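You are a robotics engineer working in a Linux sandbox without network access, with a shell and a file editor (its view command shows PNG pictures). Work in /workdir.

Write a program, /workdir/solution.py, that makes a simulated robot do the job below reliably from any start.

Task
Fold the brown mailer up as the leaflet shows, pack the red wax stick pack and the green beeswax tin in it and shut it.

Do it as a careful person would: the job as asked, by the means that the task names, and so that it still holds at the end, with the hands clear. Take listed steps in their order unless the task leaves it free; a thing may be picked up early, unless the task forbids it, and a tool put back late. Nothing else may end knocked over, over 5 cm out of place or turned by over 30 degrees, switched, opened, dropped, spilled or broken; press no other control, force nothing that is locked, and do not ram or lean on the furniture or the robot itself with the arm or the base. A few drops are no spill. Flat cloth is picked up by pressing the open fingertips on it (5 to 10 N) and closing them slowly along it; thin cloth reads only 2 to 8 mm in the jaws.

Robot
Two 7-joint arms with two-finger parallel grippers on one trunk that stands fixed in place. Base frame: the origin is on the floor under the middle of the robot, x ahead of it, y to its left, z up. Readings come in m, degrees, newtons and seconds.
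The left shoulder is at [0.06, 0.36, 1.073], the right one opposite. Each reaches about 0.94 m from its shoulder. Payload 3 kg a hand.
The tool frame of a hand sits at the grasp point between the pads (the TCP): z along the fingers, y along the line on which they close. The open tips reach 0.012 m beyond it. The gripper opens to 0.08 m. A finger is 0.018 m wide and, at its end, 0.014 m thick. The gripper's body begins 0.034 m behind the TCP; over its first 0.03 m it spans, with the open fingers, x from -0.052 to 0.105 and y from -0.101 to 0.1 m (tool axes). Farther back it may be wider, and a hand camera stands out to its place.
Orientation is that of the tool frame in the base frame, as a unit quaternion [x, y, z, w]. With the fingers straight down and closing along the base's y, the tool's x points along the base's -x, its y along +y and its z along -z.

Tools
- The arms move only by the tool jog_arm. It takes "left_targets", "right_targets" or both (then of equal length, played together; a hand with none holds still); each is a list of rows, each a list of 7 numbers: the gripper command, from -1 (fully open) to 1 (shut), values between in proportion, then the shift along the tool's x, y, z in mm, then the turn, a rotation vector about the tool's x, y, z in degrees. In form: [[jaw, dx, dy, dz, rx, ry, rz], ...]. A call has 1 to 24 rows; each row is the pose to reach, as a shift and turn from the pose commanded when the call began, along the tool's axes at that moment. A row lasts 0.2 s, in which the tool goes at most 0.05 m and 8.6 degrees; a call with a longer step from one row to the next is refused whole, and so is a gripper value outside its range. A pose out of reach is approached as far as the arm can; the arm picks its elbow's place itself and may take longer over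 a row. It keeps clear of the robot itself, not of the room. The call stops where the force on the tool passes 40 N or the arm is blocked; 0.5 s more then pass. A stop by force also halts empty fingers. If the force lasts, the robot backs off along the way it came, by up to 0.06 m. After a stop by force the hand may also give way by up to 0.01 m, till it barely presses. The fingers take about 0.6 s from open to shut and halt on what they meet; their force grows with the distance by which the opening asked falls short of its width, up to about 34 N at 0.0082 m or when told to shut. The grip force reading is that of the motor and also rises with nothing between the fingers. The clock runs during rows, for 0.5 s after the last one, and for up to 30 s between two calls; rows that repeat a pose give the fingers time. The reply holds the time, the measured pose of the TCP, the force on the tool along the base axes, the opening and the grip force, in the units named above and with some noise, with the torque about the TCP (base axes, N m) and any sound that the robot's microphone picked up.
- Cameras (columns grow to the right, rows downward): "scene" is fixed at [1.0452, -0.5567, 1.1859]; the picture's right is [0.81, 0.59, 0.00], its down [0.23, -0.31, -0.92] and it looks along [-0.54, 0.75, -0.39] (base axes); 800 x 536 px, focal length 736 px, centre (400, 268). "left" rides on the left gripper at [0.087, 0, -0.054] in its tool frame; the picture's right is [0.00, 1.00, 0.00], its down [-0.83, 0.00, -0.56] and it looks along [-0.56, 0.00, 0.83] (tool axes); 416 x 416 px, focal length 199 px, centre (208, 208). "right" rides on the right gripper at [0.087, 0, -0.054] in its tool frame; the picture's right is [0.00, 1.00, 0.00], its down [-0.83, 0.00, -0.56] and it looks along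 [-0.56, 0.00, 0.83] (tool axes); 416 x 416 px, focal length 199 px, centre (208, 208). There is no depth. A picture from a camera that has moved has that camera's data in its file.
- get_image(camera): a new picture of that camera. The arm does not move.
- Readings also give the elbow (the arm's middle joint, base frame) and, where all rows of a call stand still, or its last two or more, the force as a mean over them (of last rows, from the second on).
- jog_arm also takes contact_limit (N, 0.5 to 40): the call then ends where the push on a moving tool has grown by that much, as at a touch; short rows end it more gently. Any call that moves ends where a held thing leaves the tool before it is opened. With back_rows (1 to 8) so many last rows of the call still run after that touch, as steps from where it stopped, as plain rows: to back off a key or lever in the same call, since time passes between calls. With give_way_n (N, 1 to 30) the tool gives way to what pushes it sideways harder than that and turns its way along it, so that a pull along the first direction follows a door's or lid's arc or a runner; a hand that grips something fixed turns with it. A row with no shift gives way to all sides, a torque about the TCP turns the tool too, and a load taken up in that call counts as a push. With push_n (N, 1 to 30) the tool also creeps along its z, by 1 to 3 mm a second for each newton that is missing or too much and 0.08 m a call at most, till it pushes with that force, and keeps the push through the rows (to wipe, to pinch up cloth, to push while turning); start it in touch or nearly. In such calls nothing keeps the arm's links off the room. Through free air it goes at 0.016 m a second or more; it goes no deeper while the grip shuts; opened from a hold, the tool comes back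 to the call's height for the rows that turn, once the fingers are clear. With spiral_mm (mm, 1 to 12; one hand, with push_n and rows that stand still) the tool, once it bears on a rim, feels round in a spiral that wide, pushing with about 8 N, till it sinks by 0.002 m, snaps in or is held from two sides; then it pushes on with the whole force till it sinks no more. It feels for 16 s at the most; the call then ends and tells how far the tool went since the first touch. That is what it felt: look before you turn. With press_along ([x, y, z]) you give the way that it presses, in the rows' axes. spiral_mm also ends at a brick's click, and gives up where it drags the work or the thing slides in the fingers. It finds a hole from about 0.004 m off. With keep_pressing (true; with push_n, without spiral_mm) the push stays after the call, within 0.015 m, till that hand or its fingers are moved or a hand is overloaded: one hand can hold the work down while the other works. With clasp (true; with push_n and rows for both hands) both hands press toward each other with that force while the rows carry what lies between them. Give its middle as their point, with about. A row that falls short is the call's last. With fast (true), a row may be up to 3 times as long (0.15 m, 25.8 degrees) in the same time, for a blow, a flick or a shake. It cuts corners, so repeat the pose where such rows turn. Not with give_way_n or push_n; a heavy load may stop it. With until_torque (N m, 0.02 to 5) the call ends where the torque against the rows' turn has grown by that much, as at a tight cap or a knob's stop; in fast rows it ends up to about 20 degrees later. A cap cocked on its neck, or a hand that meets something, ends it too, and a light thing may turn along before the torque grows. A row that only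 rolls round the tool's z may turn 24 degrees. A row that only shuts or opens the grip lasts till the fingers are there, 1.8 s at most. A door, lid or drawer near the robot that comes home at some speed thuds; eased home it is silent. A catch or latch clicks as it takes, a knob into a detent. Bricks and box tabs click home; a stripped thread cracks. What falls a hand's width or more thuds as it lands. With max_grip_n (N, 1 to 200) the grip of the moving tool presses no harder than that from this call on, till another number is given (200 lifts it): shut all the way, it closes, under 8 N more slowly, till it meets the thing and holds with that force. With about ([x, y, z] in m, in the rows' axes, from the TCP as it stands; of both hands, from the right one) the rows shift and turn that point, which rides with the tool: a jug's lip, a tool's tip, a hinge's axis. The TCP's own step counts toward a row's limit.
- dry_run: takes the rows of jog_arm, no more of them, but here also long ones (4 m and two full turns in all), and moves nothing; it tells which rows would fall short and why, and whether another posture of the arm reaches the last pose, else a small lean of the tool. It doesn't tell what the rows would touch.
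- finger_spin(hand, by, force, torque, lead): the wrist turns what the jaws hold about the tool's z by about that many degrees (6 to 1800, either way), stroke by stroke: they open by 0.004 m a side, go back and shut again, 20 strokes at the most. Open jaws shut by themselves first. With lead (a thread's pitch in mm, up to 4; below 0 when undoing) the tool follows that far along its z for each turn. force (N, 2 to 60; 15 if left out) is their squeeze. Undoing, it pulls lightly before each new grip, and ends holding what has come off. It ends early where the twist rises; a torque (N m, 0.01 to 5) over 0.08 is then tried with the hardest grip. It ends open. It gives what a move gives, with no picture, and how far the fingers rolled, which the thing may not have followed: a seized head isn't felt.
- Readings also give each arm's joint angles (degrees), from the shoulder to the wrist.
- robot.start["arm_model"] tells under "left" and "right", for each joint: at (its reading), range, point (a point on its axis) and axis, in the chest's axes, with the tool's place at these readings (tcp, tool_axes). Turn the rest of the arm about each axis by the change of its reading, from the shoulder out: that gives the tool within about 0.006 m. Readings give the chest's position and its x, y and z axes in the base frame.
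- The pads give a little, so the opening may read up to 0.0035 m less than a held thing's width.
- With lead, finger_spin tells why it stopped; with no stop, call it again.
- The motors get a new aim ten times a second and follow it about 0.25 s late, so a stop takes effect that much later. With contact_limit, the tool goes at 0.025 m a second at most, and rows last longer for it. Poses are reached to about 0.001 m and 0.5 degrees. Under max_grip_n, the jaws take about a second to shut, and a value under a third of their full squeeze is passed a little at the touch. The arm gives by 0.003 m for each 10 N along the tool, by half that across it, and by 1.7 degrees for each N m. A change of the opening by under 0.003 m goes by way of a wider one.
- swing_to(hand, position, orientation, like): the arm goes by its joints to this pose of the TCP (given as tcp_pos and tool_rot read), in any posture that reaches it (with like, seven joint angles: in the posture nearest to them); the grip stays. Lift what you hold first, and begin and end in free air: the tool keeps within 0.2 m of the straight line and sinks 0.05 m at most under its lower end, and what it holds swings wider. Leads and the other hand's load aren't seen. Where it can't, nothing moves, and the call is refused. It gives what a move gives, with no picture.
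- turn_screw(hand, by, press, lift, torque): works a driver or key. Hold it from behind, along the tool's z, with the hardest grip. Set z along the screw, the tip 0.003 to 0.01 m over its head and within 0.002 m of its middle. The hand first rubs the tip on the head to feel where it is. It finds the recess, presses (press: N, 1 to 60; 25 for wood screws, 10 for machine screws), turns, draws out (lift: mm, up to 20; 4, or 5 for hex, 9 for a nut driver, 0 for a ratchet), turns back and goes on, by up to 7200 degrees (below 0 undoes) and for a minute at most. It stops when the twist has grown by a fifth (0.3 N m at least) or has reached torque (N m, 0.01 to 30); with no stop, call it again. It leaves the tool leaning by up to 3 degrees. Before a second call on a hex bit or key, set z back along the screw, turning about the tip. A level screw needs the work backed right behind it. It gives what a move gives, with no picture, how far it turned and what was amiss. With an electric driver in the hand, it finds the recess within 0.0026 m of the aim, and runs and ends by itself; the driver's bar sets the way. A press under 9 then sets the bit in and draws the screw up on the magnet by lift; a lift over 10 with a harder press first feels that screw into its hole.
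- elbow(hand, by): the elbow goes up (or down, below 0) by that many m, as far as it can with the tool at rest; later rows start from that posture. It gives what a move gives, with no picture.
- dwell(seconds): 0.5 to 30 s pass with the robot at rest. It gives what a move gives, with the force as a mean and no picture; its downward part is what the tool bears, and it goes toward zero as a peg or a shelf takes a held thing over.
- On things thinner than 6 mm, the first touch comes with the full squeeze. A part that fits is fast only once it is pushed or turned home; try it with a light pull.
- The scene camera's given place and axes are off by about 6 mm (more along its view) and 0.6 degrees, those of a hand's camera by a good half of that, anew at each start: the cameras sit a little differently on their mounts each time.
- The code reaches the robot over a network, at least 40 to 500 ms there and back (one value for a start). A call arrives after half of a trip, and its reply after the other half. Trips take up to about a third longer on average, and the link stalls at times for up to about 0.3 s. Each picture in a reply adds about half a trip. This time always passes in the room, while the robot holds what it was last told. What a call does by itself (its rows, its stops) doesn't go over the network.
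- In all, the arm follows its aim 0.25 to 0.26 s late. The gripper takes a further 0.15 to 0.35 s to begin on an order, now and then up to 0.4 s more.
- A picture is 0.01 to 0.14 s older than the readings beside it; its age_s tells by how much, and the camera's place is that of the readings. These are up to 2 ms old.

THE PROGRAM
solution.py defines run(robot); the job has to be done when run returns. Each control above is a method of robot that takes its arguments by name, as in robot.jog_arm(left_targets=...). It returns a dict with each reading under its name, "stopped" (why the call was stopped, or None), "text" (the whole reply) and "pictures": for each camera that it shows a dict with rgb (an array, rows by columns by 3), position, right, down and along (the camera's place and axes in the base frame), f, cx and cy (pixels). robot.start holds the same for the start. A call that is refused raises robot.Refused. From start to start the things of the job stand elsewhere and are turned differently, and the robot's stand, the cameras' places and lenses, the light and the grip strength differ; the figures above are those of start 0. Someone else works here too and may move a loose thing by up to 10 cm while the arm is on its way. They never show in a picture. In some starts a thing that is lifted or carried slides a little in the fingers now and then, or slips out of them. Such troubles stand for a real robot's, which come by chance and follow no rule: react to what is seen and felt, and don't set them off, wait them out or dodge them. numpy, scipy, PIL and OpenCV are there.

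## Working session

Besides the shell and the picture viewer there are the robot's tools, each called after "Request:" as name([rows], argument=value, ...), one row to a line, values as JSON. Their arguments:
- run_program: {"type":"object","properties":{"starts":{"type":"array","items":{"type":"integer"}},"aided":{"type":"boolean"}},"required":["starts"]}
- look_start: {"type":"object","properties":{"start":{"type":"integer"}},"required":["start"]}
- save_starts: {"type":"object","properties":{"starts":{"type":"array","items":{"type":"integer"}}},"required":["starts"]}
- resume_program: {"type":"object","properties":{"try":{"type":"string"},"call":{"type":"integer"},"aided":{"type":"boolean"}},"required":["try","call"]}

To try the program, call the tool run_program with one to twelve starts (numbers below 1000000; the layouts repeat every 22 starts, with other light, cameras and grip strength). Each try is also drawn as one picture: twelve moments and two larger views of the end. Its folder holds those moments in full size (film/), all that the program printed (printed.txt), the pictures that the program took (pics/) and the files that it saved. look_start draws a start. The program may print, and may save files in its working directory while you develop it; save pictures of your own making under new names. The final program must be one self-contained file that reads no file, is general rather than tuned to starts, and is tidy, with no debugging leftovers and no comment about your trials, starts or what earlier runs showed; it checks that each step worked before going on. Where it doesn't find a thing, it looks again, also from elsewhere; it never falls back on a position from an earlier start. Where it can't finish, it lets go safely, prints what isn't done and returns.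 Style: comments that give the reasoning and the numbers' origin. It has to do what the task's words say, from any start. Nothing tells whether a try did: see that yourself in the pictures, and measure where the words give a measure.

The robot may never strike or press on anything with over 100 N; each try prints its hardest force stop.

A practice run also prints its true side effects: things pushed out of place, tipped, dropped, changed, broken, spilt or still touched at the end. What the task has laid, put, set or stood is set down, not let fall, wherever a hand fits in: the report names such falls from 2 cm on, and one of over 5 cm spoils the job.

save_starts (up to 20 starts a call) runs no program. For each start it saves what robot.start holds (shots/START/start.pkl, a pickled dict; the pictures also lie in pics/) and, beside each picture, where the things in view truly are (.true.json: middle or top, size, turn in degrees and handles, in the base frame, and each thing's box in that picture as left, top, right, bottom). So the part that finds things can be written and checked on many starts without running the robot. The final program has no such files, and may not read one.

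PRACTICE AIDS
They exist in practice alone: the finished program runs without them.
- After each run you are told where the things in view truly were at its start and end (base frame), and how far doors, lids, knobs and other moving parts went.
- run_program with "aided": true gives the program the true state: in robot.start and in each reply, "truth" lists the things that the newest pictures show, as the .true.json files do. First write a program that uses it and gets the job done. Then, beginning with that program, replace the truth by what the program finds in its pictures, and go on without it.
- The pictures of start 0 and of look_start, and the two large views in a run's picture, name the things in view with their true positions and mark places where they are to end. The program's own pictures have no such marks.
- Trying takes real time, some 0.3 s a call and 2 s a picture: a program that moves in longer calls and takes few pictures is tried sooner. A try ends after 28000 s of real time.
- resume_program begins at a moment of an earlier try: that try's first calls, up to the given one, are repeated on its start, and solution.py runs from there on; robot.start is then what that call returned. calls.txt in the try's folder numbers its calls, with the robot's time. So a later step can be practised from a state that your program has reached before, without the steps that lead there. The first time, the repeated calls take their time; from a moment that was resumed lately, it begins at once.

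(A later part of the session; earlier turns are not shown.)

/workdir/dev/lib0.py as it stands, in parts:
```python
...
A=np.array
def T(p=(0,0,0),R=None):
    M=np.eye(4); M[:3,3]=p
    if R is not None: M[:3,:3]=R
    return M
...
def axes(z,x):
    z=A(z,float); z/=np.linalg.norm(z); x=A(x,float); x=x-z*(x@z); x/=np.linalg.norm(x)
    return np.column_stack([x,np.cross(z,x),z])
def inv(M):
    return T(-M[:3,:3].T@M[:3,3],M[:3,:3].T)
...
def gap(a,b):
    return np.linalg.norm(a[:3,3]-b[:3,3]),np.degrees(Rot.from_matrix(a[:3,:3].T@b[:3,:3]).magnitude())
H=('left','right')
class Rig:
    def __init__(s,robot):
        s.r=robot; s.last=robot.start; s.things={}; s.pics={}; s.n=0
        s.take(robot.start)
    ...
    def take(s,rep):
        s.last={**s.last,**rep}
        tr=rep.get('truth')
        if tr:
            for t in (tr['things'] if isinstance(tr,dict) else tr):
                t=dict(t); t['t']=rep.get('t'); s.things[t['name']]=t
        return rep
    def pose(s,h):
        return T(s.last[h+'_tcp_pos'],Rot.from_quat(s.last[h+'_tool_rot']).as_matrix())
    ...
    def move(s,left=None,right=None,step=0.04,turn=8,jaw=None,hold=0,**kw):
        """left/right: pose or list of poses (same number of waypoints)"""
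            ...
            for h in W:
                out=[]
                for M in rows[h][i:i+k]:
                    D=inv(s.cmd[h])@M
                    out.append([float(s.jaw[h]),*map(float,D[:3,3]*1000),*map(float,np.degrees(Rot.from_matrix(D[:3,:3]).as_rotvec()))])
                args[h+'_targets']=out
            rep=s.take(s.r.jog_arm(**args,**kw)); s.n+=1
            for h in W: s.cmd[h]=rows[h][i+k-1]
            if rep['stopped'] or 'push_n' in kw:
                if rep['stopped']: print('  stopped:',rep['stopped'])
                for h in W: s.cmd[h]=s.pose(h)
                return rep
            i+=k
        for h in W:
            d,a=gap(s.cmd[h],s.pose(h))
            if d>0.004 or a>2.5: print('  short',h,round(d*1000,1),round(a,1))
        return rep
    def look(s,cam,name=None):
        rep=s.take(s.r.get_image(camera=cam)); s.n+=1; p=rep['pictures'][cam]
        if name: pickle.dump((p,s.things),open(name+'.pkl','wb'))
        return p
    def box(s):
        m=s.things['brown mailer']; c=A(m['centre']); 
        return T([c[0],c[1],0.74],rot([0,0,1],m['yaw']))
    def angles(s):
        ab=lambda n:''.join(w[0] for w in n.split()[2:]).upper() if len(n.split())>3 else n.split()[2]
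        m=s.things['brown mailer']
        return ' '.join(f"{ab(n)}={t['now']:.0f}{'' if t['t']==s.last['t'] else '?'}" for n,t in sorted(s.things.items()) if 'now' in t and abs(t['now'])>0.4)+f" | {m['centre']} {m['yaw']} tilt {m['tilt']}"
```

View /tmp/a.png

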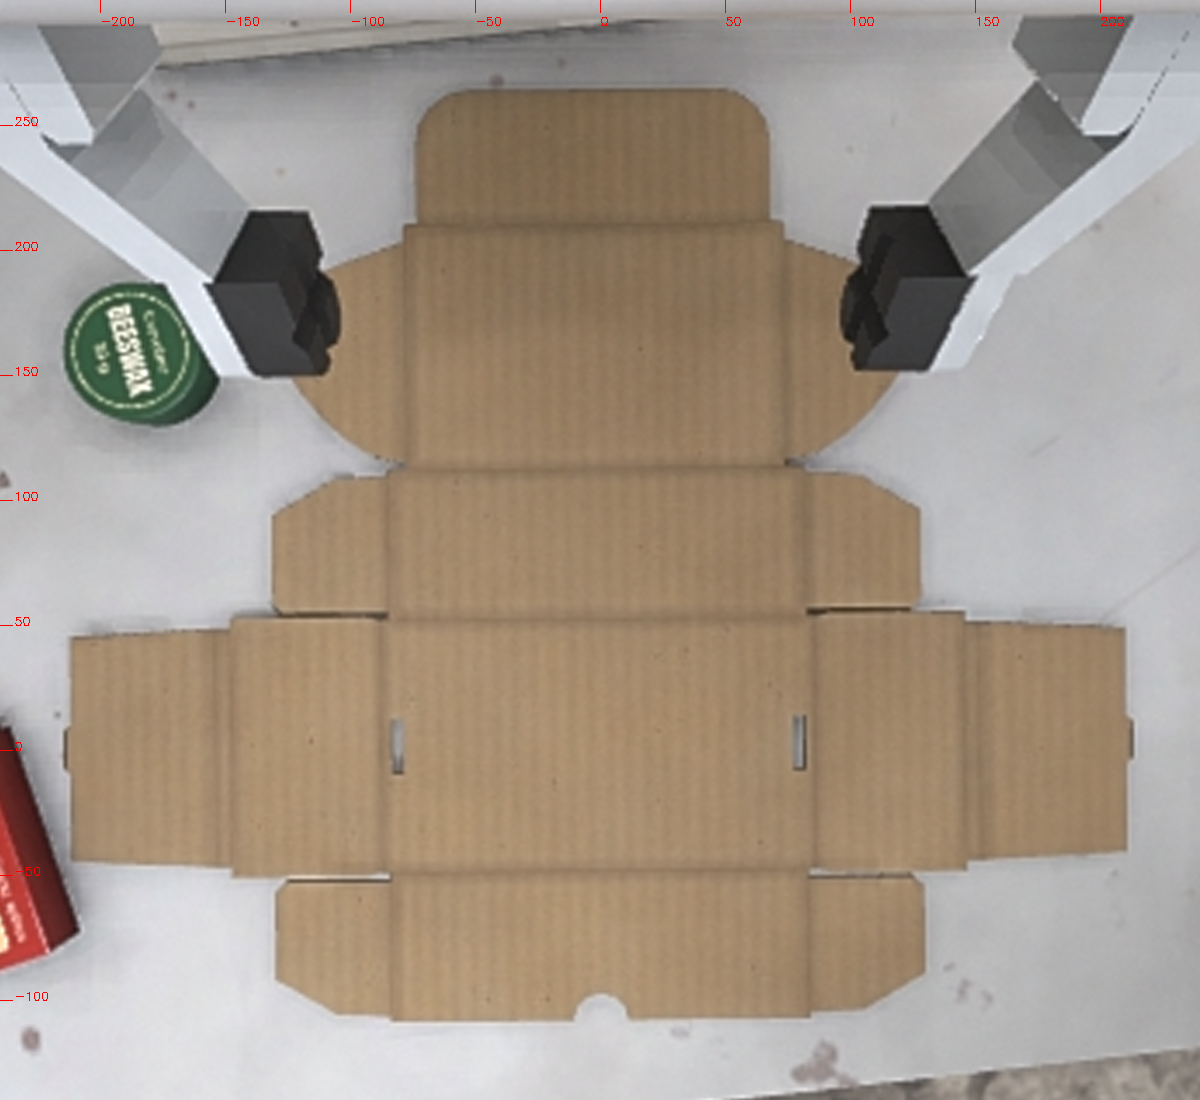

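```bash
cd /workdir/dev; python3 - <<'E'
s=open('lib0.py').read()
s=s.replace("""            if rep['stopped'] or 'push_n' in kw:
                if rep['stopped']: print('  stopped:',rep['stopped'])
                for h in W: s.cmd[h]=s.pose(h)
                return rep
            i+=k
        for h in W:
            d,a=gap(s.cmd[h],s.pose(h))
            if d>0.004 or a>2.5: print('  short',h,round(d*1000,1),round(a,1))
        return rep""","""            note=rep['text'].split('t: ')[0].strip(); tail=rep['text'].split('chest axes')[1].split('\\n',1)[1:]
            if (note and not rep['stopped']) or tail: print('  note:',note[:400],tail)
            if rep['stopped'] or 'push_n' in kw:
                if rep['stopped']: print('  stopped:',rep['stopped'][:90])
                for h in W: s.cmd[h]=s.pose(h)
                return rep
            for h in W:
                d,a=gap(s.cmd[h],s.pose(h))
                if d>0.008 or a>4:
                    print('  short',h,round(d*1000,1),round(a,1)); s.cmd[h]=s.pose(h)
            i+=k
        return rep""")
s+='''
    def mean(s,h):
        return A(s.last.get(h+'_mean force',s.last[h+'_ft_force']))
    def st(s,tag='',cam=None):
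        if cam: s.look(cam)
        B=s.B; o=[]
        for h in H:
            P=inv(B)@s.pose(h)@T([0,0,0.012])
            o.append(f"{h[0]} {np.round(P[:3,3]*1000,1)} F{np.round(B[:3,:3].T@s.mean(h),1)}")
        print(f"[{s.n}] {tag}",*o,s.angles())
def tip(B,p,z=(0,0,-1),x=(0,-1,0),off=(0,0,12)):
    return B@T(A(p,float)/1000,axes(z,x))@T(-A(off,float)/1000)
def sd(a): return np.sin(np.radians(a))
def cd(a): return np.cos(np.radians(a))
'''
s=s.replace("s.last={**s.last,**rep}","s.last={**{k:v for k,v in s.last.items() if 'mean' not in k},**rep}")
open('lib0.py','w').write(s)
E
cat > /workdir/solution.py <<'E'
import sys; sys.path.insert(0,'/workdir/dev')
from exp import run
E
cat > exp.py <<'E'
from lib0 import *
def run(robot):
    g=Rig(robot); B=g.B=g.box()
    zl=(sd(25),0,-cd(25)); xl=(-1,0,0)
    g.move(left=tip(B,(-30,0,120),zl,xl),right=tip(B,(240,25,120),x=(1,0,0)),jaw=1)
    g.move(left=tip(B,(-30,0,15),zl,xl),right=tip(B,(240,25,8),x=(1,0,0)))
    g.move(left=tip(B,(-30,0,0),zl,xl),contact_limit=3); g.st('touch')
    g.move(left=T([0,0,-0.003])@g.cmd['left'],hold=3); g.st('press','scene')
    g.move(right=tip(B,(240,25,-3),x=(1,0,0)),contact_limit=2); g.st('table')
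    z0=(inv(B)@g.pose('right'))[2,3]*1000-12
    z=z0+0.5
    g.move(right=tip(B,(228,25,z),x=(1,0,0)),hold=3); g.st('near')
    for x in (225,224,223,222,221):
        g.move(right=tip(B,(x,25,z),x=(1,0,0)),hold=3); g.st(f'x{x}')
    for dz,x in ((3,221),(6,220.5),(10,220),(15,218),(20,215),(25,210),(30,205)):
        g.move(right=tip(B,(x,25,z+dz),x=(1,0,0)),hold=3); g.st(f'up{dz}')
    g.st('end','scene'); g.st('end','right')
E
```

```text
(no output)
```

Request:
run_program(starts=[1], aided=true)

```text
start 1: the program ran to its end; ended at 28 s after 21 calls; force stops 1, the hardest at 40 N; side effects: kit box is still touched; picture: runs/004_start1/film.png
truly, at the start (base frame, m): brown mailer middle [0.573, -0.139, 0.741], turned -96.0 degrees; red wax stick pack middle [0.559, 0.112, 0.748], turned 13.0 degrees; brown mailer inside top [0.577, -0.139, 0.743], turned -96.0 degrees; green beeswax tin middle [0.748, 0.023, 0.749], turned -171.0 degrees; brown mailer left inner wall middle [0.592, 0.046, 0.741], turned to -0.0 degrees (shut 90.0, open 0.0); brown mailer left wall top middle [0.589, 0.013, 0.741], turned to -0.0 degrees (shut 90.0, open 0.0); brown mailer right back ear middle [0.642, -0.254, 0.741], turned to 0.0 degrees (shut 90.0, open 0.0); brown mailer left front ear middle [0.504, -0.024, 0.741], turned to -0.0 degrees (shut 90.0, open 0.0); brown mailer left outer wall middle [0.585, -0.02, 0.741], turned to -0.0 degrees (shut 90.0, open 0.0); brown mailer right outer wall middle [0.561, -0.257, 0.741], turned to -0.0 degrees (shut 90.0, open 0.0); brown mailer right wall top middle [0.558, -0.291, 0.741], turned to -0.0 degrees (shut 90.0, open 0.0); brown mailer right inner wall middle [0.554, -0.324, 0.741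], turned to -0.0 degrees (shut 90.0, open 0.0); brown mailer right lid wing middle [0.725, -0.254, 0.741], turned to 0.0 degrees (shut 90.0, open 0.0); brown mailer back wall middle [0.655, -0.147, 0.741], turned to -0.0 degrees (shut 90.0, open 0.0); brown mailer right front ear middle [0.482, -0.238, 0.741], turned to -0.0 degrees (shut 90.0, open 0.0); brown mailer left back ear middle [0.664, -0.04, 0.741], turned to 0.0 degrees (shut 90.0, open 0.0)
truly, at the end (base frame, m): brown mailer middle [0.574, -0.136, 0.741], turned -96.0 degrees; red wax stick pack middle [0.559, 0.112, 0.748], turned 13.0 degrees; brown mailer inside top [0.578, -0.136, 0.743], turned -96.0 degrees; green beeswax tin middle [0.748, 0.023, 0.749], turned -171.0 degrees; brown mailer right inner wall middle [0.555, -0.321, 0.742], turned to -0.0 degrees (shut 90.0, open 0.0); brown mailer right wall top middle [0.559, -0.288, 0.742], turned to -0.0 degrees (shut 90.0, open 0.0); brown mailer front wall middle [0.493, -0.127, 0.742], turned to 0.1 degrees (shut 90.0, open 0.0); brown mailer left outer wall middle [0.587, -0.018, 0.742], turned to 0.0 degrees (shut 90.0, open 0.0); brown mailer back wall middle [0.656, -0.144, 0.741], turned to 0.0 degrees (shut 90.0, open 0.0); brown mailer right outer wall middle [0.562, -0.254, 0.742], turned to 0.0 degrees (shut 90.0, open 0.0); brown mailer left front ear middle [0.505, -0.021, 0.742], turned to 0.0 degrees (shut 90.0, open 0.0); brown mailer left back ear middle [0.666, -0.037, 0.742], turned to 0.0 degrees (shut 90.0, open 0.0); brown mailer left wall top middle [0.59, 0.016, 0.742], turned to -0.0 degrees (shut 90.0, open 0.0); brown mailer right back ear middle [0.643, -0.251, 0.742], turned to 0.0 degrees (shut 90.0, open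 0.0); brown mailer right front ear middle [0.483, -0.234, 0.742], turned to 0.0 degrees (shut 90.0, open 0.0); brown mailer left inner wall middle [0.593, 0.049, 0.742], turned to -0.0 degrees (shut 90.0, open 0.0)
truly, parts that move: brown mailer left inner wall turns from 90 (shut) to 0 (open) degrees: -0 at the start, -0 to -0 on the way, -0 at the end; brown mailer left wall top turns from 90 (shut) to 0 (open) degrees: -0 at the start, -0 to -0 on the way, -0 at the end; brown mailer right back ear turns from 90 (shut) to 0 (open) degrees: 0 at the start, 0 to 0 on the way, 0 at the end; brown mailer left front ear turns from 90 (shut) to 0 (open) degrees: -0 at the start, -0 to -0 on the way, 0 at the end; brown mailer left outer wall turns from 90 (shut) to 0 (open) degrees: -0 at the start, -0 to 0.1 on the way, 0 at the end; brown mailer right outer wall turns from 90 (shut) to 0 (open) degrees: -0 at the start, -0 to -0 on the way, 0 at the end; brown mailer right wall top turns from 90 (shut) to 0 (open) degrees: -0 at the start, -0 to -0 on the way, -0 at the end; brown mailer right inner wall turns from 90 (shut) to 0 (open) degrees: -0 at the start, -0 to -0 on the way, -0 at the end
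r l [-30.   -0.8   7. ] F[ 0.2 -0.3  0.7] r [228.2  24.2   0.4] F[-0.4 -0.2 -0.2]  | [0.573, -0.139, 0.741] -96.0 tilt 0
  note:  ['stops so far: 1, the hardest at 40 N']
[8] x225 l [-30.2  -0.8   7. ] F[ 0.2 -0.1  0.4] r [225.1  24.4   0.5] F[-0.  -0.1 -0.1]  | [0.573, -0.139, 0.741] -96.0 tilt 0
  note:  ['stops so far: 1, the hardest at 40 N']
[9] x224 l [-30.2  -0.8   7. ] F[-0.4 -0.1  0.4] r [223.7  23.8   0.2] F[0.5 0.  0.1]  | [0.573, -0.139, 0.741] -96.0 tilt 0
  note:  ['stops so far: 1, the hardest at 40 N']
[10] x223 l [-30.2  -0.8   7. ] F[-0.5  0.2  0.3] r [222.6  24.6   0.7] F[0.7 0.2 0.7]  | [0.573, -0.138, 0.741] -96.0 tilt 0
  note:  ['stops so far: 1, the hardest at 40 N']
[11] x222 l [-30.2  -0.8   7. ] F[-0.4  0.1  0.6] r [221.8  23.9   0.5] F[0.6 0.2 0.1]  | [0.574, -0.137, 0.741] -96.0 tilt 0
  note:  ['stops so far: 1, the hardest at 40 N']
[12] x221 l [-30.2  -0.8   7. ] F[-0.3  0.2  0.5] r [220.3  24.6   0.7] F[0.2 0.1 0.2]  | [0.574, -0.136, 0.741] -96.0 tilt 0
  note:  ['stops so far: 1, the hardest at 40 N']
[13] up3 l [-30.2  -0.9   7. ] F[-0.1 -0.2  0.8] r [220.3  24.6   2.8] F[-0.2 -0.2  0.4]  | [0.574, -0.136, 0.741] -96.0 tilt 0
  note:  ['stops so far: 1, the hardest at 40 N']
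[14] up6 l [-30.2  -0.8   7. ] F[0.  0.1 0.9] r [220.6  24.6   6. ] F[ 0.4  0.  -0. ]  | [0.574, -0.136, 0.741] -96.0 tilt 0
  note:  ['stops so far: 1, the hardest at 40 N']
[15] up10 l [-30.2  -0.8   7. ] F[ 0.1 -0.3  0.2] r [220.6  24.5  10.4] F[-0.4  0.1  0.2]  | [0.574, -0.136, 0.741] -96.0 tilt 0
  note:  ['stops so far: 1, the hardest at 40 N']
[16] up15 l [-30.2  -0.8   7. ] F[-0.3 -0.3  0.7] r [218.1  23.3  15.3] F[-0.5  0.1 -0.1]  | [0.574, -0.136, 0.741] -96.0 tilt 0
  note:  ['stops so far: 1, the hardest at 40 N']
[17] up20 l [-30.2  -0.8   7. ] F[-0.1  0.3  0.5] r [215.3  23.8  20.2] F[ 0.1 -0.   0.2]  | [0.574, -0.136, 0.741] -96.0 tilt 0
  note:  ['stops so far: 1, the hardest at 40 N']
[18] up25 l [-30.2  -0.8   7. ] F[ 0.1 -0.4  0.3] r [208.8  25.   24.4] F[ 0. -0. -0.]  | [0.574, -0.136, 0.741] -96.0 tilt 0
  note:  ['stops so far: 1, the hardest at 40 N']
[19] up30 l [-30.2  -0.8   7. ] F[ 0.1 -0.3  0.4] r [203.9  24.3  30.1] F[0.1 0.2 0.2]  | [0.574, -0.136, 0.741] -96.0 tilt 0
[20] end l [-30.2  -0.8   7. ] F[ 0.9 -0.2  0.6] r [203.9  24.3  30.1] F[ 0.5 -0.8 -0.4]  | [0.574, -0.136, 0.741] -96.0 tilt 0
[21] end l [-30.2  -0.8   7. ] F[ 0.9 -0.2  0.6] r [203.9  24.3  30.1] F[ 0.5 -0.8 -0.4]  | [0.574, -0.136, 0.741] -96.0 tilt 0
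```

```bash
cd /workdir; head -14 runs/004_start1/printed.txt | cut -c1-400
```

```text
  note:  ['stops so far: 1, the hardest at 40 N\nstopped in row 1 (left hand): the force on the tool passed its limit at 40 N (the readings are from after the stop); the commanded pose is now the measured one']
  stopped: stopped in row 1 (left hand): the force on the tool passed its limit at 40 N (the readings
[3] touch l [-30.3  -0.8   7. ] F[ 0.4 -0.1  1. ] r [238.9  24.3  10.7] F[-0.5 -0.3  0.3]  | [0.573, -0.139, 0.741] -96.0 tilt 0
  note:  ['stops so far: 1, the hardest at 40 N']
[5] press l [-30.3  -0.7   6.8] F[-2.  -3.   5.9] r [238.8  24.2  10.9] F[-0.4 -0.6  0.6]  | [0.573, -0.139, 0.741] -96.0 tilt 0
  note:  ["stops so far: 1, the hardest at 40 N\nstopped in row 1 (right hand): the force on the tool changed by as much as was asked; the commanded pose now lies on the row's line, as far along as the tool got"]
  stopped: stopped in row 1 (right hand): the force on the tool changed by as much as was asked; the 
[6] table l [-30.4  -0.9   7. ] F[-0.4 -0.1  0.4] r [239.7  24.8   0.2] F[ 1.1 -0.1  2.7]  | [0.573, -0.139, 0.741] -96.0 tilt 0
  note:  ['stops so far: 1, the hardest at 40 N']
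[7] near l [-30.   -0.8   7. ] F[ 0.2 -0.3  0.7] r [228.2  24.2   0.4] F[-0.4 -0.2 -0.2]  | [0.573, -0.139, 0.741] -96.0 tilt 0
  note:  ['stops so far: 1, the hardest at 40 N']
[8] x225 l [-30.2  -0.8   7. ] F[ 0.2 -0.1  0.4] r [225.1  24.4   0.5] F[-0.  -0.1 -0.1]  | [0.573, -0.139, 0.741] -96.0 tilt 0
  note:  ['stops so far: 1, the hardest at 40 N']
[9] x224 l [-30.2  -0.8   7. ] F[-0.4 -0.1  0.4] r [223.7  23.8   0.2] F[0.5 0.  0.1]  | [0.573, -0.139, 0.741] -96.0 tilt 0
```

View /workdir/runs/004_start1/film.png

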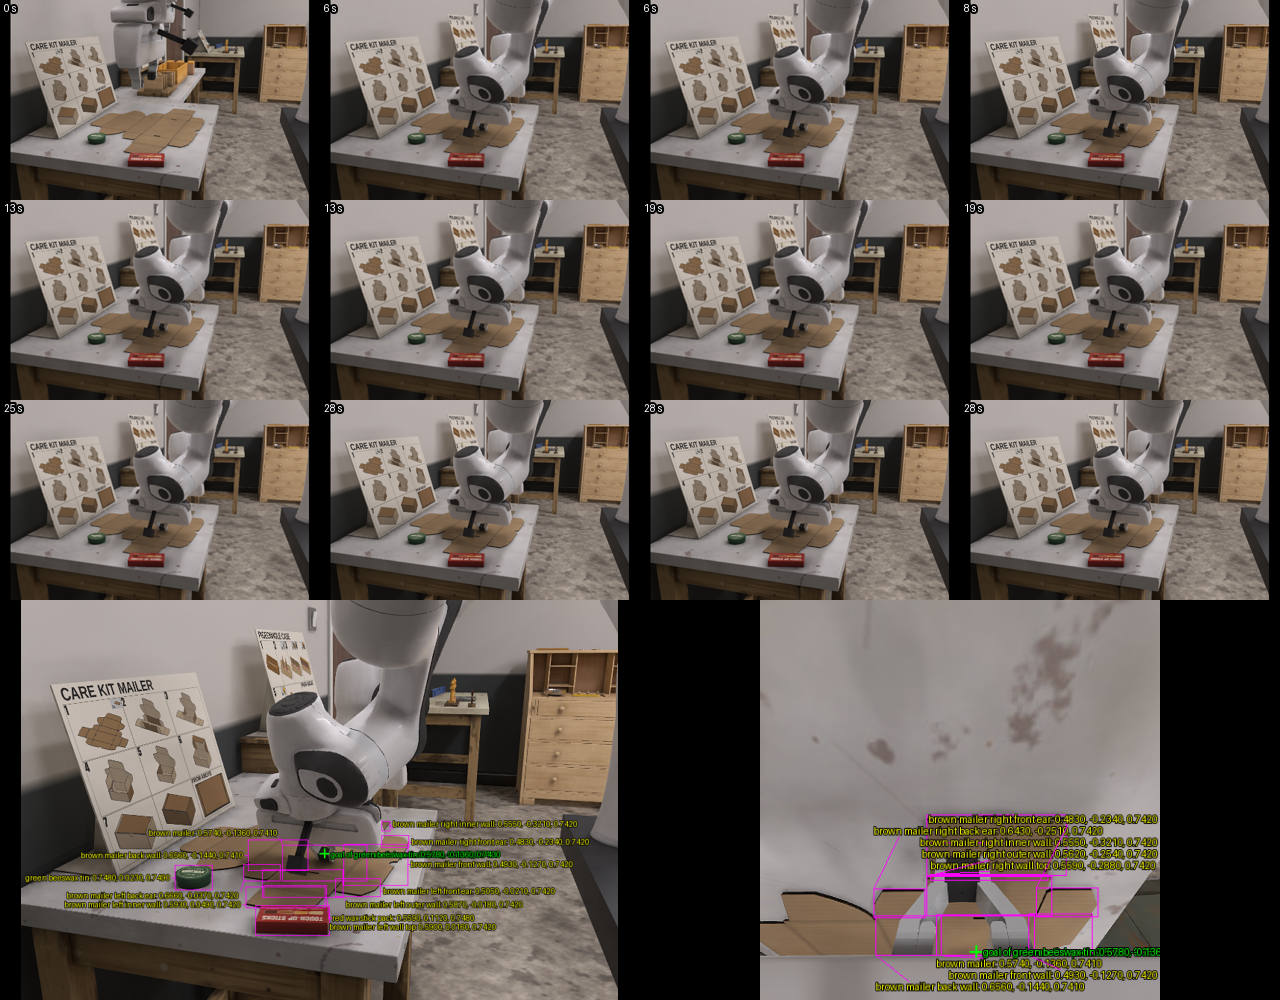

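```bash
cd /workdir/dev; python3 - <<'E'
s=open('lib0.py').read()
a=s.index("            note=rep['text']"); b=s.index("            if rep['stopped'] or 'push_n'")
s=s[:a]+"""            note=[l for l in rep['text'].split('\\n') if not l.startswith(('t:','left_','right_','left j','right j','chest','stops so','stopped in')) and l.strip()]
            if note: print('  note:',' / '.join(note)[:300])
"""+s[b:]
s=s.replace("H=('left','right')","""H=('left','right')
_log=open('log.txt','w',buffering=1) if 'runs' in os.getcwd() else None
_print=print
def print(*a,**k): _print(*a,file=_log,**k)""")
open('lib0.py','w').write(s)
E
cat > exp.py <<'E'
from lib0 import *
def run(robot):
    g=Rig(robot); B=g.B=g.box()
    zl=(sd(20),0,-cd(20)); xl=(1,0,0)
    zl=(0,0,-1); xl=(-1,0,0)
    g.move(left=tip(B,(-60,0,120),zl,xl),right=tip(B,(240,25,120),x=(1,0,0)),jaw=1)
    g.move(left=tip(B,(-60,0,6),zl,xl),right=tip(B,(228,25,5),x=(1,0,0)),hold=2)
    z=0.6
    g.move(right=tip(B,(228,25,z),x=(1,0,0)),hold=3); g.st('near')
    g.move(left=g.cmd['left'],hold=8,push_n=15,keep_pressing=True); g.st('press','scene')
    for x in (225,223,222,221):
        g.move(right=tip(B,(x,25,z),x=(1,0,0)),hold=3); g.st(f'x{x}')
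    for dz,x in ((3,221),(6,220.5),(10,220),(15,218),(20,215),(25,210),(30,205),(30,195)):
        g.move(right=tip(B,(x,25,z+dz),x=(1,0,0)),hold=3); g.st(f'up{dz}')
    g.st('end','scene'); g.st('end','right')
E
cat > /workdir/dev/L <<'E'
#!/bin/bash
cd /workdir/runs; d=$(ls -d */ | sort -n | tail -${1:-1} | head -1); echo $d $(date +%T); cat $d/log.txt | cut -c1-${W:-260}
E
chmod +x L
```

```text
(no output)
```

Request:
run_program(starts=[1], aided=true)

```text
start 1: the program ran to its end; ended at 25 s after 19 calls; force stops 1, the hardest at 40 N; side effects: kit box is still touched; picture: runs/005_start1/film.png
truly, at the start (base frame, m): brown mailer middle [0.573, -0.139, 0.741], turned -96.0 degrees; red wax stick pack middle [0.559, 0.112, 0.748], turned 13.0 degrees; brown mailer inside top [0.577, -0.139, 0.743], turned -96.0 degrees; green beeswax tin middle [0.748, 0.023, 0.749], turned -171.0 degrees; brown mailer left inner wall middle [0.592, 0.046, 0.741], turned to -0.0 degrees (shut 90.0, open 0.0); brown mailer left wall top middle [0.589, 0.013, 0.741], turned to -0.0 degrees (shut 90.0, open 0.0); brown mailer right back ear middle [0.642, -0.254, 0.741], turned to 0.0 degrees (shut 90.0, open 0.0); brown mailer left front ear middle [0.504, -0.024, 0.741], turned to -0.0 degrees (shut 90.0, open 0.0); brown mailer left outer wall middle [0.585, -0.02, 0.741], turned to -0.0 degrees (shut 90.0, open 0.0); brown mailer right outer wall middle [0.561, -0.257, 0.741], turned to -0.0 degrees (shut 90.0, open 0.0); brown mailer right wall top middle [0.558, -0.291, 0.741], turned to -0.0 degrees (shut 90.0, open 0.0); brown mailer right inner wall middle [0.554, -0.324, 0.741], turned to -0.0 degrees (shut 90.0, open 0.0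); brown mailer right lid wing middle [0.725, -0.254, 0.741], turned to 0.0 degrees (shut 90.0, open 0.0); brown mailer back wall middle [0.655, -0.147, 0.741], turned to -0.0 degrees (shut 90.0, open 0.0); brown mailer right front ear middle [0.482, -0.238, 0.741], turned to -0.0 degrees (shut 90.0, open 0.0); brown mailer left back ear middle [0.664, -0.04, 0.741], turned to 0.0 degrees (shut 90.0, open 0.0)
truly, at the end (base frame, m): brown mailer middle [0.574, -0.136, 0.741], turned -96.0 degrees; red wax stick pack middle [0.559, 0.112, 0.748], turned 13.0 degrees; brown mailer inside top [0.578, -0.137, 0.743], turned -96.0 degrees; green beeswax tin middle [0.748, 0.023, 0.749], turned -171.0 degrees; brown mailer right inner wall middle [0.555, -0.321, 0.742], turned to -0.0 degrees (shut 90.0, open 0.0); brown mailer left outer wall middle [0.587, -0.018, 0.742], turned to 0.1 degrees (shut 90.0, open 0.0); brown mailer right wall top middle [0.558, -0.288, 0.742], turned to -0.0 degrees (shut 90.0, open 0.0); brown mailer right outer wall middle [0.562, -0.255, 0.742], turned to 0.1 degrees (shut 90.0, open 0.0); brown mailer left front ear middle [0.505, -0.021, 0.742], turned to 0.0 degrees (shut 90.0, open 0.0); brown mailer left back ear middle [0.665, -0.038, 0.742], turned to 0.0 degrees (shut 90.0, open 0.0); brown mailer left wall top middle [0.59, 0.016, 0.742], turned to -0.0 degrees (shut 90.0, open 0.0); brown mailer front wall middle [0.493, -0.128, 0.742], turned to 0.0 degrees (shut 90.0, open 0.0); brown mailer back wall middle [0.656, -0.145, 0.742], turned to 0.0 degrees (shut 90.0, open 0.0); brown mailer right back ear middle [0.643, -0.252, 0.742], turned to 0.0 degrees (shut 90.0, open 0.0); brown mailer left inner wall middle [0.593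, 0.048, 0.742], turned to -0.0 degrees (shut 90.0, open 0.0); brown mailer right front ear middle [0.483, -0.235, 0.742], turned to 0.0 degrees (shut 90.0, open 0.0)
truly, parts that move: brown mailer left inner wall turns from 90 (shut) to 0 (open) degrees: -0 at the start, -0 to -0 on the way, -0 at the end; brown mailer left wall top turns from 90 (shut) to 0 (open) degrees: -0 at the start, -0 to -0 on the way, -0 at the end; brown mailer right back ear turns from 90 (shut) to 0 (open) degrees: 0 at the start, 0 to 0 on the way, 0 at the end; brown mailer left front ear turns from 90 (shut) to 0 (open) degrees: -0 at the start, -0 to -0 on the way, 0 at the end; brown mailer left outer wall turns from 90 (shut) to 0 (open) degrees: -0 at the start, -0 to 0.1 on the way, 0.1 at the end; brown mailer right outer wall turns from 90 (shut) to 0 (open) degrees: -0 at the start, -0 to 0.1 on the way, 0.1 at the end; brown mailer right wall top turns from 90 (shut) to 0 (open) degrees: -0 at the start, -0 to -0 on the way, -0 at the end; brown mailer right inner wall turns from 90 (shut) to 0 (open) degrees: -0 at the start, -0 to -0 on the way, -0 at the end
```

```bash
/workdir/dev/L
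```

```text
005_start1/ 16:06:43
[3] near l [-60.2   0.4   4.8] F[-0.2 -0.  -0.2] r [227.4  24.9   2.9] F[-0.2 -0.  -0.4]  | [0.573, -0.139, 0.742] -96.0 tilt 0
  stopped: stopped in row 2 (left hand): the force on the tool passed its limit at 40 N (the readings
[5] press l [-60.2   0.4   3.5] F[-0.9 -2.1  5.2] r [227.4  25.    3. ] F[ 0.2  0.1 -0.1]  | [0.573, -0.139, 0.741] -96.0 tilt 0
[6] x225 l [-60.3   0.2   3.4] F[-0.2 -0.3  0.4] r [223.9  24.7   2.6] F[ 0. -0. -0.]  | [0.573, -0.139, 0.741] -96.0 tilt 0
[7] x223 l [-60.2   0.2   3.4] F[-0.  -0.2  0.3] r [222.5  24.9   2.7] F[ 0.4  0.4 -0.1]  | [0.574, -0.138, 0.741] -96.0 tilt 0
[8] x222 l [-60.2   0.3   3.4] F[-0.1 -0.1  0.7] r [221.4  24.6   2.8] F[ 0.6  0.3 -0.1]  | [0.574, -0.137, 0.741] -96.0 tilt 0
[9] x221 l [-60.2   0.3   3.4] F[-0.2  0.2  0.2] r [221.4  24.6   2.8] F[0.1 0.1 0.3]  | [0.574, -0.137, 0.741] -96.0 tilt 0
[10] up3 l [-60.2   0.2   3.4] F[-0.   0.2  0.5] r [220.5  24.3   5.2] F[-0.   0.2 -0. ]  | [0.574, -0.136, 0.741] -96.0 tilt 0
[11] up6 l [-60.2   0.3   3.4] F[0.2 0.1 0.6] r [220.6  24.3   8.3] F[-0.1  0.1  0.2]  | [0.574, -0.136, 0.741] -96.0 tilt 0
[12] up10 l [-60.2   0.2   3.4] F[ 0.2 -0.   0.2] r [220.3  24.8  12.5] F[-0.1  0.3  0.2]  | [0.574, -0.136, 0.741] -96.0 tilt 0
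[13] up15 l [-60.3   0.3   3.4] F[-0.1  0.2  0.3] r [217.1  24.8  18.1] F[0.  0.5 0.3]  | [0.574, -0.136, 0.741] -96.0 tilt 0
[14] up20 l [-60.2   0.2   3.4] F[ 0.1 -0.2  0.2] r [214.3  24.9  21.9] F[-0.  -0.3 -0.1]  | [0.574, -0.136, 0.741] -96.0 tilt 0
[15] up25 l [-60.2   0.2   3.4] F[-0.   0.1  0.4] r [210.3  24.1  26.8] F[-0.2  0.1 -0. ]  | [0.574, -0.136, 0.741] -96.0 tilt 0
[16] up30 l [-60.2   0.3   3.4] F[-0.4 -0.3  0.3] r [205.9  25.2  31.8] F[0.1 0.  0.1]  | [0.574, -0.136, 0.741] -96.0 tilt 0
[17] up30 l [-60.1   0.3   3.4] F[0.1 0.2 0.3] r [194.5  23.7  31.8] F[-0.1 -0.2 -0.1]  | [0.574, -0.136, 0.741] -96.0 tilt 0
[18] end l [-60.1   0.3   3.4] F[ 0.3 -0.5 -0.1] r [194.5  23.7  31.8] F[ 0.9  0.5 -0.7]  | [0.574, -0.136, 0.741] -96.0 tilt 0
[19] end l [-60.1   0.3   3.4] F[ 0.3 -0.5 -0.1] r [194.5  23.7  31.8] F[ 0.9  0.5 -0.7]  | [0.574, -0.136, 0.741] -96.0 tilt 0
```

```bash
cd /workdir/dev; cat >> lib0.py <<'E'
def sync(g,*hs):
    for h in hs or H: g.cmd[h]=g.pose(h)
E
cat > exp.py <<'E'
from lib0 import *
def run(robot):
    g=Rig(robot); B=g.B=g.box()
    zl=(0,0,-1); xl=(-1,0,0)
    g.move(left=tip(B,(-60,0,120),zl,xl),right=tip(B,(240,25,120),x=(1,0,0)),jaw=1)
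    g.move(left=tip(B,(-60,0,8),zl,xl),right=tip(B,(228,25,5),x=(1,0,0)),hold=2); sync(g); g.st('near')
    for z in (4.5,3.5,2.5,1.5,0.5):
        g.move(left=tip(B,(-60,0,z),zl,xl),step=0.0005,hold=3); g.st(f'z{z}')
    g.take(robot.dwell(seconds=1)); g.st('dwell')
    z=0.6
    g.move(right=tip(B,(228,25,z),x=(1,0,0)),hold=3,step=0.001); g.st('near')
    g.move(left=g.cmd['left'],hold=6,push_n=15,keep_pressing=True); g.st('press','scene')
    for x in (225,223,222,221):
        g.move(right=tip(B,(x,25,z),x=(1,0,0)),hold=3,step=0.001); g.st(f'x{x}')
    for dz,x in ((3,221),(6,220.5),(10,220),(15,218),(20,215),(25,210),(30,205),(30,195)):
        g.move(right=tip(B,(x,25,z+dz),x=(1,0,0)),hold=3,step=0.002); g.st(f'up{dz}')
    g.st('end','scene'); g.st('end','right')
E
```

```text
(no output)
```

Request:
run_program(starts=[1], aided=true)

```text
start 1: the program ran to its end; ended at 44 s after 25 calls; force stops 1, the hardest at 40 N; side effects: kit box is still touched; picture: runs/006_start1/film.png
truly, at the start (base frame, m): brown mailer middle [0.573, -0.139, 0.741], turned -96.0 degrees; red wax stick pack middle [0.559, 0.112, 0.748], turned 13.0 degrees; brown mailer inside top [0.577, -0.139, 0.743], turned -96.0 degrees; green beeswax tin middle [0.748, 0.023, 0.749], turned -171.0 degrees; brown mailer left inner wall middle [0.592, 0.046, 0.741], turned to -0.0 degrees (shut 90.0, open 0.0); brown mailer left wall top middle [0.589, 0.013, 0.741], turned to -0.0 degrees (shut 90.0, open 0.0); brown mailer right back ear middle [0.642, -0.254, 0.741], turned to 0.0 degrees (shut 90.0, open 0.0); brown mailer left front ear middle [0.504, -0.024, 0.741], turned to -0.0 degrees (shut 90.0, open 0.0); brown mailer left outer wall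 middle [0.585, -0.02, 0.741], turned to -0.0 degrees (shut 90.0, open 0.0); brown mailer right outer wall middle [0.561, -0.257, 0.741], turned to -0.0 degrees (shut 90.0, open 0.0); brown mailer right wall top middle [0.558, -0.291, 0.741], turned to -0.0 degrees (shut 90.0, open 0.0); brown mailer right inner wall middle [0.554, -0.324, 0.741], turned to -0.0 degrees (shut 90.0, open 0.0); brown mailer right lid wing middle [0.725, -0.254, 0.741], turned to 0.0 degrees (shut 90.0, open 0.0); brown mailer back wall middle [0.655, -0.147, 0.741], turned to -0.0 degrees (shut 90.0, open 0.0); brown mailer right front ear middle [0.482, -0.238, 0.741], turned to -0.0 degrees (shut 90.0, open 0.0); brown mailer left back ear middle [0.664, -0.04, 0.741], turned to 0.0 degrees (shut 90.0, open 0.0)
truly, at the end (base frame, m): brown mailer middle [0.574, -0.137, 0.741], turned -96.0 degrees; red wax stick pack middle [0.559, 0.112, 0.748], turned 13.0 degrees; brown mailer inside top [0.578, -0.137, 0.743], turned -96.0 degrees; green beeswax tin middle [0.748, 0.023, 0.749], turned -171.0 degrees; brown mailer right inner wall middle [0.553, -0.321, 0.742], turned to -0.0 degrees (shut 90.0, open 0.0); brown mailer left outer wall middle [0.587, -0.018, 0.742], turned to 0.0 degrees (shut 90.0, open 0.0); brown mailer right wall top middle [0.557, -0.289, 0.742], turned to -0.0 degrees (shut 90.0, open 0.0); brown mailer right outer wall middle [0.56, -0.255, 0.742], turned to 0.2 degrees (shut 90.0, open 0.0); brown mailer left front ear middle [0.506, -0.021, 0.742], turned to 0.0 degrees (shut 90.0, open 0.0); brown mailer left wall top middle [0.591, 0.015, 0.742], turned to -0.0 degrees (shut 90.0, open 0.0); brown mailer left back ear middle [0.666, -0.039, 0.742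], turned to 0.0 degrees (shut 90.0, open 0.0); brown mailer front wall middle [0.493, -0.127, 0.742], turned to 0.0 degrees (shut 90.0, open 0.0); brown mailer back wall middle [0.655, -0.146, 0.741], turned to -0.0 degrees (shut 90.0, open 0.0); brown mailer right back ear middle [0.642, -0.252, 0.742], turned to 0.0 degrees (shut 90.0, open 0.0); brown mailer left inner wall middle [0.595, 0.048, 0.742], turned to -0.0 degrees (shut 90.0, open 0.0); brown mailer right front ear middle [0.482, -0.234, 0.742], turned to 0.0 degrees (shut 90.0, open 0.0)
truly, parts that move: brown mailer left inner wall turns from 90 (shut) to 0 (open) degrees: -0 at the start, -0 to -0 on the way, -0 at the end; brown mailer left wall top turns from 90 (shut) to 0 (open) degrees: -0 at the start, -0 to -0 on the way, -0 at the end; brown mailer right back ear turns from 90 (shut) to 0 (open) degrees: 0 at the start, 0 to 0 on the way, 0 at the end; brown mailer left front ear turns from 90 (shut) to 0 (open) degrees: -0 at the start, -0 to -0 on the way, 0 at the end; brown mailer left outer wall turns from 90 (shut) to 0 (open) degrees: -0 at the start, -0 to -0 on the way, 0 at the end; brown mailer right outer wall turns from 90 (shut) to 0 (open) degrees: -0 at the start, -0 to 0.2 on the way, 0.2 at the end; brown mailer right wall top turns from 90 (shut) to 0 (open) degrees: -0 at the start, -0 to -0 on the way, -0 at the end; brown mailer right inner wall turns from 90 (shut) to 0 (open) degrees: -0 at the start, -0 to -0 on the way, -0 at the end
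```

```bash
/workdir/dev/L
```

```text
006_start1/ 16:09:21
[2] near l [-60.4   0.4   6.9] F[ 0.3  0.1 -0.6] r [226.3  24.6   8.4] F[ 0.   0.3 -0.4]  | [0.573, -0.139, 0.741] -96.0 tilt 0
[3] z4.5 l [-60.1  -0.8   6.2] F[ 0.3  0.  -0.1] r [226.2  24.6   8.4] F[0.  0.4 0. ]  | [0.573, -0.139, 0.741] -96.0 tilt 0
[4] z3.5 l [-59.5  -0.9   5. ] F[0.2 0.3 0.1] r [226.2  24.6   8.4] F[ 0.   0.1 -0.1]  | [0.573, -0.139, 0.741] -96.0 tilt 0
[5] z2.5 l [-59.7  -0.5   3.8] F[0.2 0.2 0.1] r [226.1  24.6   8.4] F[ 0.4  0.3 -0.1]  | [0.573, -0.139, 0.741] -96.0 tilt 0
[6] z1.5 l [-59.7  -0.5   3.2] F[-0.1  0.3  1. ] r [226.2  24.6   8.5] F[ 0.   0.1 -0. ]  | [0.573, -0.139, 0.741] -96.0 tilt 0
[7] z0.5 l [-59.7  -1.    3.3] F[-0.7  0.5  2.4] r [226.2  24.5   8.5] F[0.2 0.4 0.4]  | [0.573, -0.139, 0.741] -96.0 tilt 0
[7] dwell l [-59.7  -1.    3.3] F[-0.9  0.2  2.5] r [226.2  24.5   8.5] F[-0.1 -0.1  0. ]  | [0.573, -0.139, 0.741] -96.0 tilt 0
[8] near l [-59.7  -1.    3.3] F[-0.3  0.5  2.6] r [228.7  25.4   0.4] F[-1.8 -3.5  7.6]  | [0.573, -0.139, 0.741] -96.0 tilt 0
[10] press l [-59.7  -0.8   3.1] F[-4.1 -4.9 13.8] r [228.7  25.4   0.4] F[-1.8 -3.   5.7]  | [0.573, -0.139, 0.741] -96.0 tilt 0
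[11] x225 l [-59.6  -0.8   3.1] F[-4.  -4.4 14.8] r [228.7  25.4   0.4] F[ 3.5 -3.5  7.2]  | [0.573, -0.139, 0.741] -96.0 tilt 0
  stopped: stopped in row 4 (right hand): the force on the tool passed its limit at 40 N (the reading
[12] x223 l [-59.6  -1.1   3.3] F[-4.6 -4.2 15. ] r [226.9  26.3   0.4] F[ 9.  -9.8 30.2]  | [0.573, -0.139, 0.741] -96.0 tilt 0
[13] x222 l [-59.5  -1.    3.3] F[ 0.2 -0.  -0.1] r [222.5  24.7   0.2] F[0.2 0.1 0.2]  | [0.573, -0.137, 0.741] -96.0 tilt 0
[14] x221 l [-59.6  -1.    3.3] F[ 0.2  0.1 -0.2] r [221.5  24.4   0.5] F[ 0.1  0.2 -0.2]  | [0.574, -0.136, 0.741] -96.0 tilt 0
[15] up3 l [-59.6  -1.    3.3] F[ 0.3 -0.1  0.2] r [221.4  24.4   2.8] F[-0.1  0.1  0.1]  | [0.574, -0.136, 0.741] -96.0 tilt 0
[16] up6 l [-59.6  -1.    3.3] F[ 0.2  0.1 -0. ] r [221.7  24.4   6.2] F[-0.1  0.1  0.1]  | [0.574, -0.136, 0.741] -96.0 tilt 0
[17] up10 l [-59.6  -1.    3.3] F[-0.2 -0.3  0.2] r [220.6  24.1  10.4] F[-0.1 -0.1 -0. ]  | [0.574, -0.136, 0.741] -96.0 tilt 0
[18] up15 l [-59.6  -1.    3.3] F[-0.1  0.2  0.1] r [217.5  24.4  15.9] F[ 0.1  0.3 -0.2]  | [0.574, -0.137, 0.741] -96.0 tilt 0
[19] up20 l [-59.6  -1.    3.3] F[ 0.2  0.3 -0.2] r [214.7  24.7  20.8] F[-0.1 -0.1  0.1]  | [0.574, -0.137, 0.741] -96.0 tilt 0
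[20] up25 l [-59.6  -1.    3.3] F[-0.1  0.1  0.2] r [209.5  23.6  26.2] F[-0.2  0.2  0.2]  | [0.574, -0.137, 0.741] -96.0 tilt 0
[21] up30 l [-59.6  -1.    3.3] F[-0.  0. -0.] r [206.   23.8  30.4] F[ 0.  -0.2 -0.1]  | [0.574, -0.137, 0.741] -96.0 tilt 0
[22] up30 l [-59.6  -1.    3.3] F[-0.2  0.   0.2] r [194.3  23.6  30.3] F[ 0.1  0.1 -0.1]  | [0.574, -0.137, 0.741] -96.0 tilt 0
[23] end l [-59.6  -1.    3.3] F[-0.1 -0.7 -1. ] r [194.3  23.6  30.3] F[-0.1  0.4 -0.3]  | [0.574, -0.137, 0.741] -96.0 tilt 0
[24] end l [-59.6  -1.    3.3] F[-0.1 -0.7 -1. ] r [194.3  23.6  30.3] F[-0.1  0.4 -0.3]  | [0.574, -0.137, 0.741] -96.0 tilt 0
```

```bash
cd /workdir/dev; python3 - <<'E'
s=open('lib0.py').read()
s=s.replace("""                for h in W: s.cmd[h]=s.pose(h)
                return rep""","""                for h in (H if rep['stopped'] and 'passed its limit' in rep['stopped'] else W): s.cmd[h]=s.pose(h)
                return rep""")
s=s.replace("""{m['centre']} {m['yaw']} tilt {m['tilt']}\"""","""{np.round((inv(s.B)@A([*m['centre'],1]))[:3]*1000)} {m['yaw']} t{m['tilt']}\"""")
open('lib0.py','w').write(s)
E
cat > exp.py <<'E'
from lib0 import *
def run(robot):
    g=Rig(robot); B=g.B=g.box()
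    zl=(0,0,-1); xl=(-1,0,0)
    g.move(left=tip(B,(-60,0,120),zl,xl),right=tip(B,(240,25,120),x=(1,0,0)),jaw=1); g.st('hi')
    g.move(left=tip(B,(-60,0,8),zl,xl),right=tip(B,(228,25,8),x=(1,0,0))); g.st('near')
    for i in range(3):
        g.move(left=g.cmd['left'],right=g.cmd['right']); g.st('hold')
    z=1.0
    g.move(left=tip(B,(-60,0,2),zl,xl),right=tip(B,(228,25,z),x=(1,0,0)),step=0.001,hold=3); g.st('down')
    g.move(left=g.cmd['left'],hold=6,push_n=15,keep_pressing=True); g.st('press','scene')
    for x in (225,223,222,221):
        g.move(right=tip(B,(x,25,z),x=(1,0,0)),hold=3,step=0.001); g.st(f'x{x}')
    for dz,x in ((3,221),(6,220.5),(10,220),(15,218),(20,215),(25,210),(30,205),(30,195)):
        g.move(right=tip(B,(x,25,z+dz),x=(1,0,0)),hold=3,step=0.002); g.st(f'up{dz}')
    g.st('end','scene'); g.st('end','right')
E
```

```text
(no output)
```

Request:
run_program(starts=[1], aided=true)

```text
start 1: the program ran to its end; ended at 34 s after 22 calls; force stops 0; side effects: kit box is still touched; kit box right inner is still touched; picture: runs/007_start1/film.png
truly, at the start (base frame, m): brown mailer middle [0.573, -0.139, 0.741], turned -96.0 degrees; red wax stick pack middle [0.559, 0.112, 0.748], turned 13.0 degrees; brown mailer inside top [0.577, -0.139, 0.743], turned -96.0 degrees; green beeswax tin middle [0.748, 0.023, 0.749], turned -171.0 degrees; brown mailer left inner wall middle [0.592, 0.046, 0.741], turned to -0.0 degrees (shut 90.0, open 0.0); brown mailer left wall top middle [0.589, 0.013, 0.741], turned to -0.0 degrees (shut 90.0, open 0.0); brown mailer right back ear middle [0.642, -0.254, 0.741], turned to 0.0 degrees (shut 90.0, open 0.0); brown mailer left front ear middle [0.504, -0.024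, 0.741], turned to -0.0 degrees (shut 90.0, open 0.0); brown mailer left outer wall middle [0.585, -0.02, 0.741], turned to -0.0 degrees (shut 90.0, open 0.0); brown mailer right outer wall middle [0.561, -0.257, 0.741], turned to -0.0 degrees (shut 90.0, open 0.0); brown mailer right wall top middle [0.558, -0.291, 0.741], turned to -0.0 degrees (shut 90.0, open 0.0); brown mailer right inner wall middle [0.554, -0.324, 0.741], turned to -0.0 degrees (shut 90.0, open 0.0); brown mailer right lid wing middle [0.725, -0.254, 0.741], turned to 0.0 degrees (shut 90.0, open 0.0); brown mailer back wall middle [0.655, -0.147, 0.741], turned to -0.0 degrees (shut 90.0, open 0.0); brown mailer right front ear middle [0.482, -0.238, 0.741], turned to -0.0 degrees (shut 90.0, open 0.0); brown mailer left back ear middle [0.664, -0.04, 0.741], turned to 0.0 degrees (shut 90.0, open 0.0)
truly, at the end (base frame, m): brown mailer middle [0.576, -0.132, 0.741], turned -96.0 degrees; red wax stick pack middle [0.559, 0.112, 0.748], turned 13.0 degrees; brown mailer inside top [0.58, -0.133, 0.743], turned -96.0 degrees; green beeswax tin middle [0.748, 0.023, 0.749], turned -171.0 degrees; brown mailer right inner wall middle [0.558, -0.311, 0.76], turned to 36.5 degrees (shut 90.0, open 0.0); brown mailer left outer wall middle [0.587, -0.014, 0.742], turned to 0.4 degrees (shut 90.0, open 0.0); brown mailer left back ear middle [0.666, -0.033, 0.742], turned to 0.2 degrees (shut 90.0, open 0.0); brown mailer left front ear middle [0.506, -0.017, 0.742], turned to 0.2 degrees (shut 90.0, open 0.0); brown mailer left wall top middle [0.591, 0.02, 0.742], turned to -0.0 degrees (shut 90.0, open 0.0); brown mailer front wall middle [0.494, -0.124, 0.742], turned to 0.3 degrees (shut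 90.0, open 0.0); brown mailer back wall middle [0.657, -0.14, 0.742], turned to 0.0 degrees (shut 90.0, open 0.0); brown mailer right outer wall middle [0.564, -0.251, 0.741], turned to -0.1 degrees (shut 90.0, open 0.0); brown mailer right back ear middle [0.645, -0.247, 0.742], turned to 0.1 degrees (shut 90.0, open 0.0); brown mailer left inner wall middle [0.594, 0.053, 0.742], turned to -0.0 degrees (shut 90.0, open 0.0); brown mailer right front ear middle [0.485, -0.231, 0.742], turned to 0.0 degrees (shut 90.0, open 0.0); brown mailer left lid wing middle [0.747, -0.05, 0.742], turned to 0.1 degrees (shut 90.0, open 0.0)
truly, parts that move: brown mailer left inner wall turns from 90 (shut) to 0 (open) degrees: -0 at the start, -0 to -0 on the way, -0 at the end; brown mailer left wall top turns from 90 (shut) to 0 (open) degrees: -0 at the start, -0 to -0 on the way, -0 at the end; brown mailer right back ear turns from 90 (shut) to 0 (open) degrees: 0 at the start, 0 to 0.1 on the way, 0.1 at the end; brown mailer left front ear turns from 90 (shut) to 0 (open) degrees: -0 at the start, -0 to 0.2 on the way, 0.2 at the end; brown mailer left outer wall turns from 90 (shut) to 0 (open) degrees: -0 at the start, -0 to 0.4 on the way, 0.4 at the end; brown mailer right outer wall turns from 90 (shut) to 0 (open) degrees: -0 at the start, -0.1 to 2.2 on the way, -0.1 at the end; brown mailer right wall top turns from 90 (shut) to 0 (open) degrees: -0 at the start, -0 to 12.4 on the way, 1.8 at the end; brown mailer right inner wall turns from 90 (shut) to 0 (open) degrees: -0 at the start, -0 to 36.5 on the way, 36.5 at the end
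```

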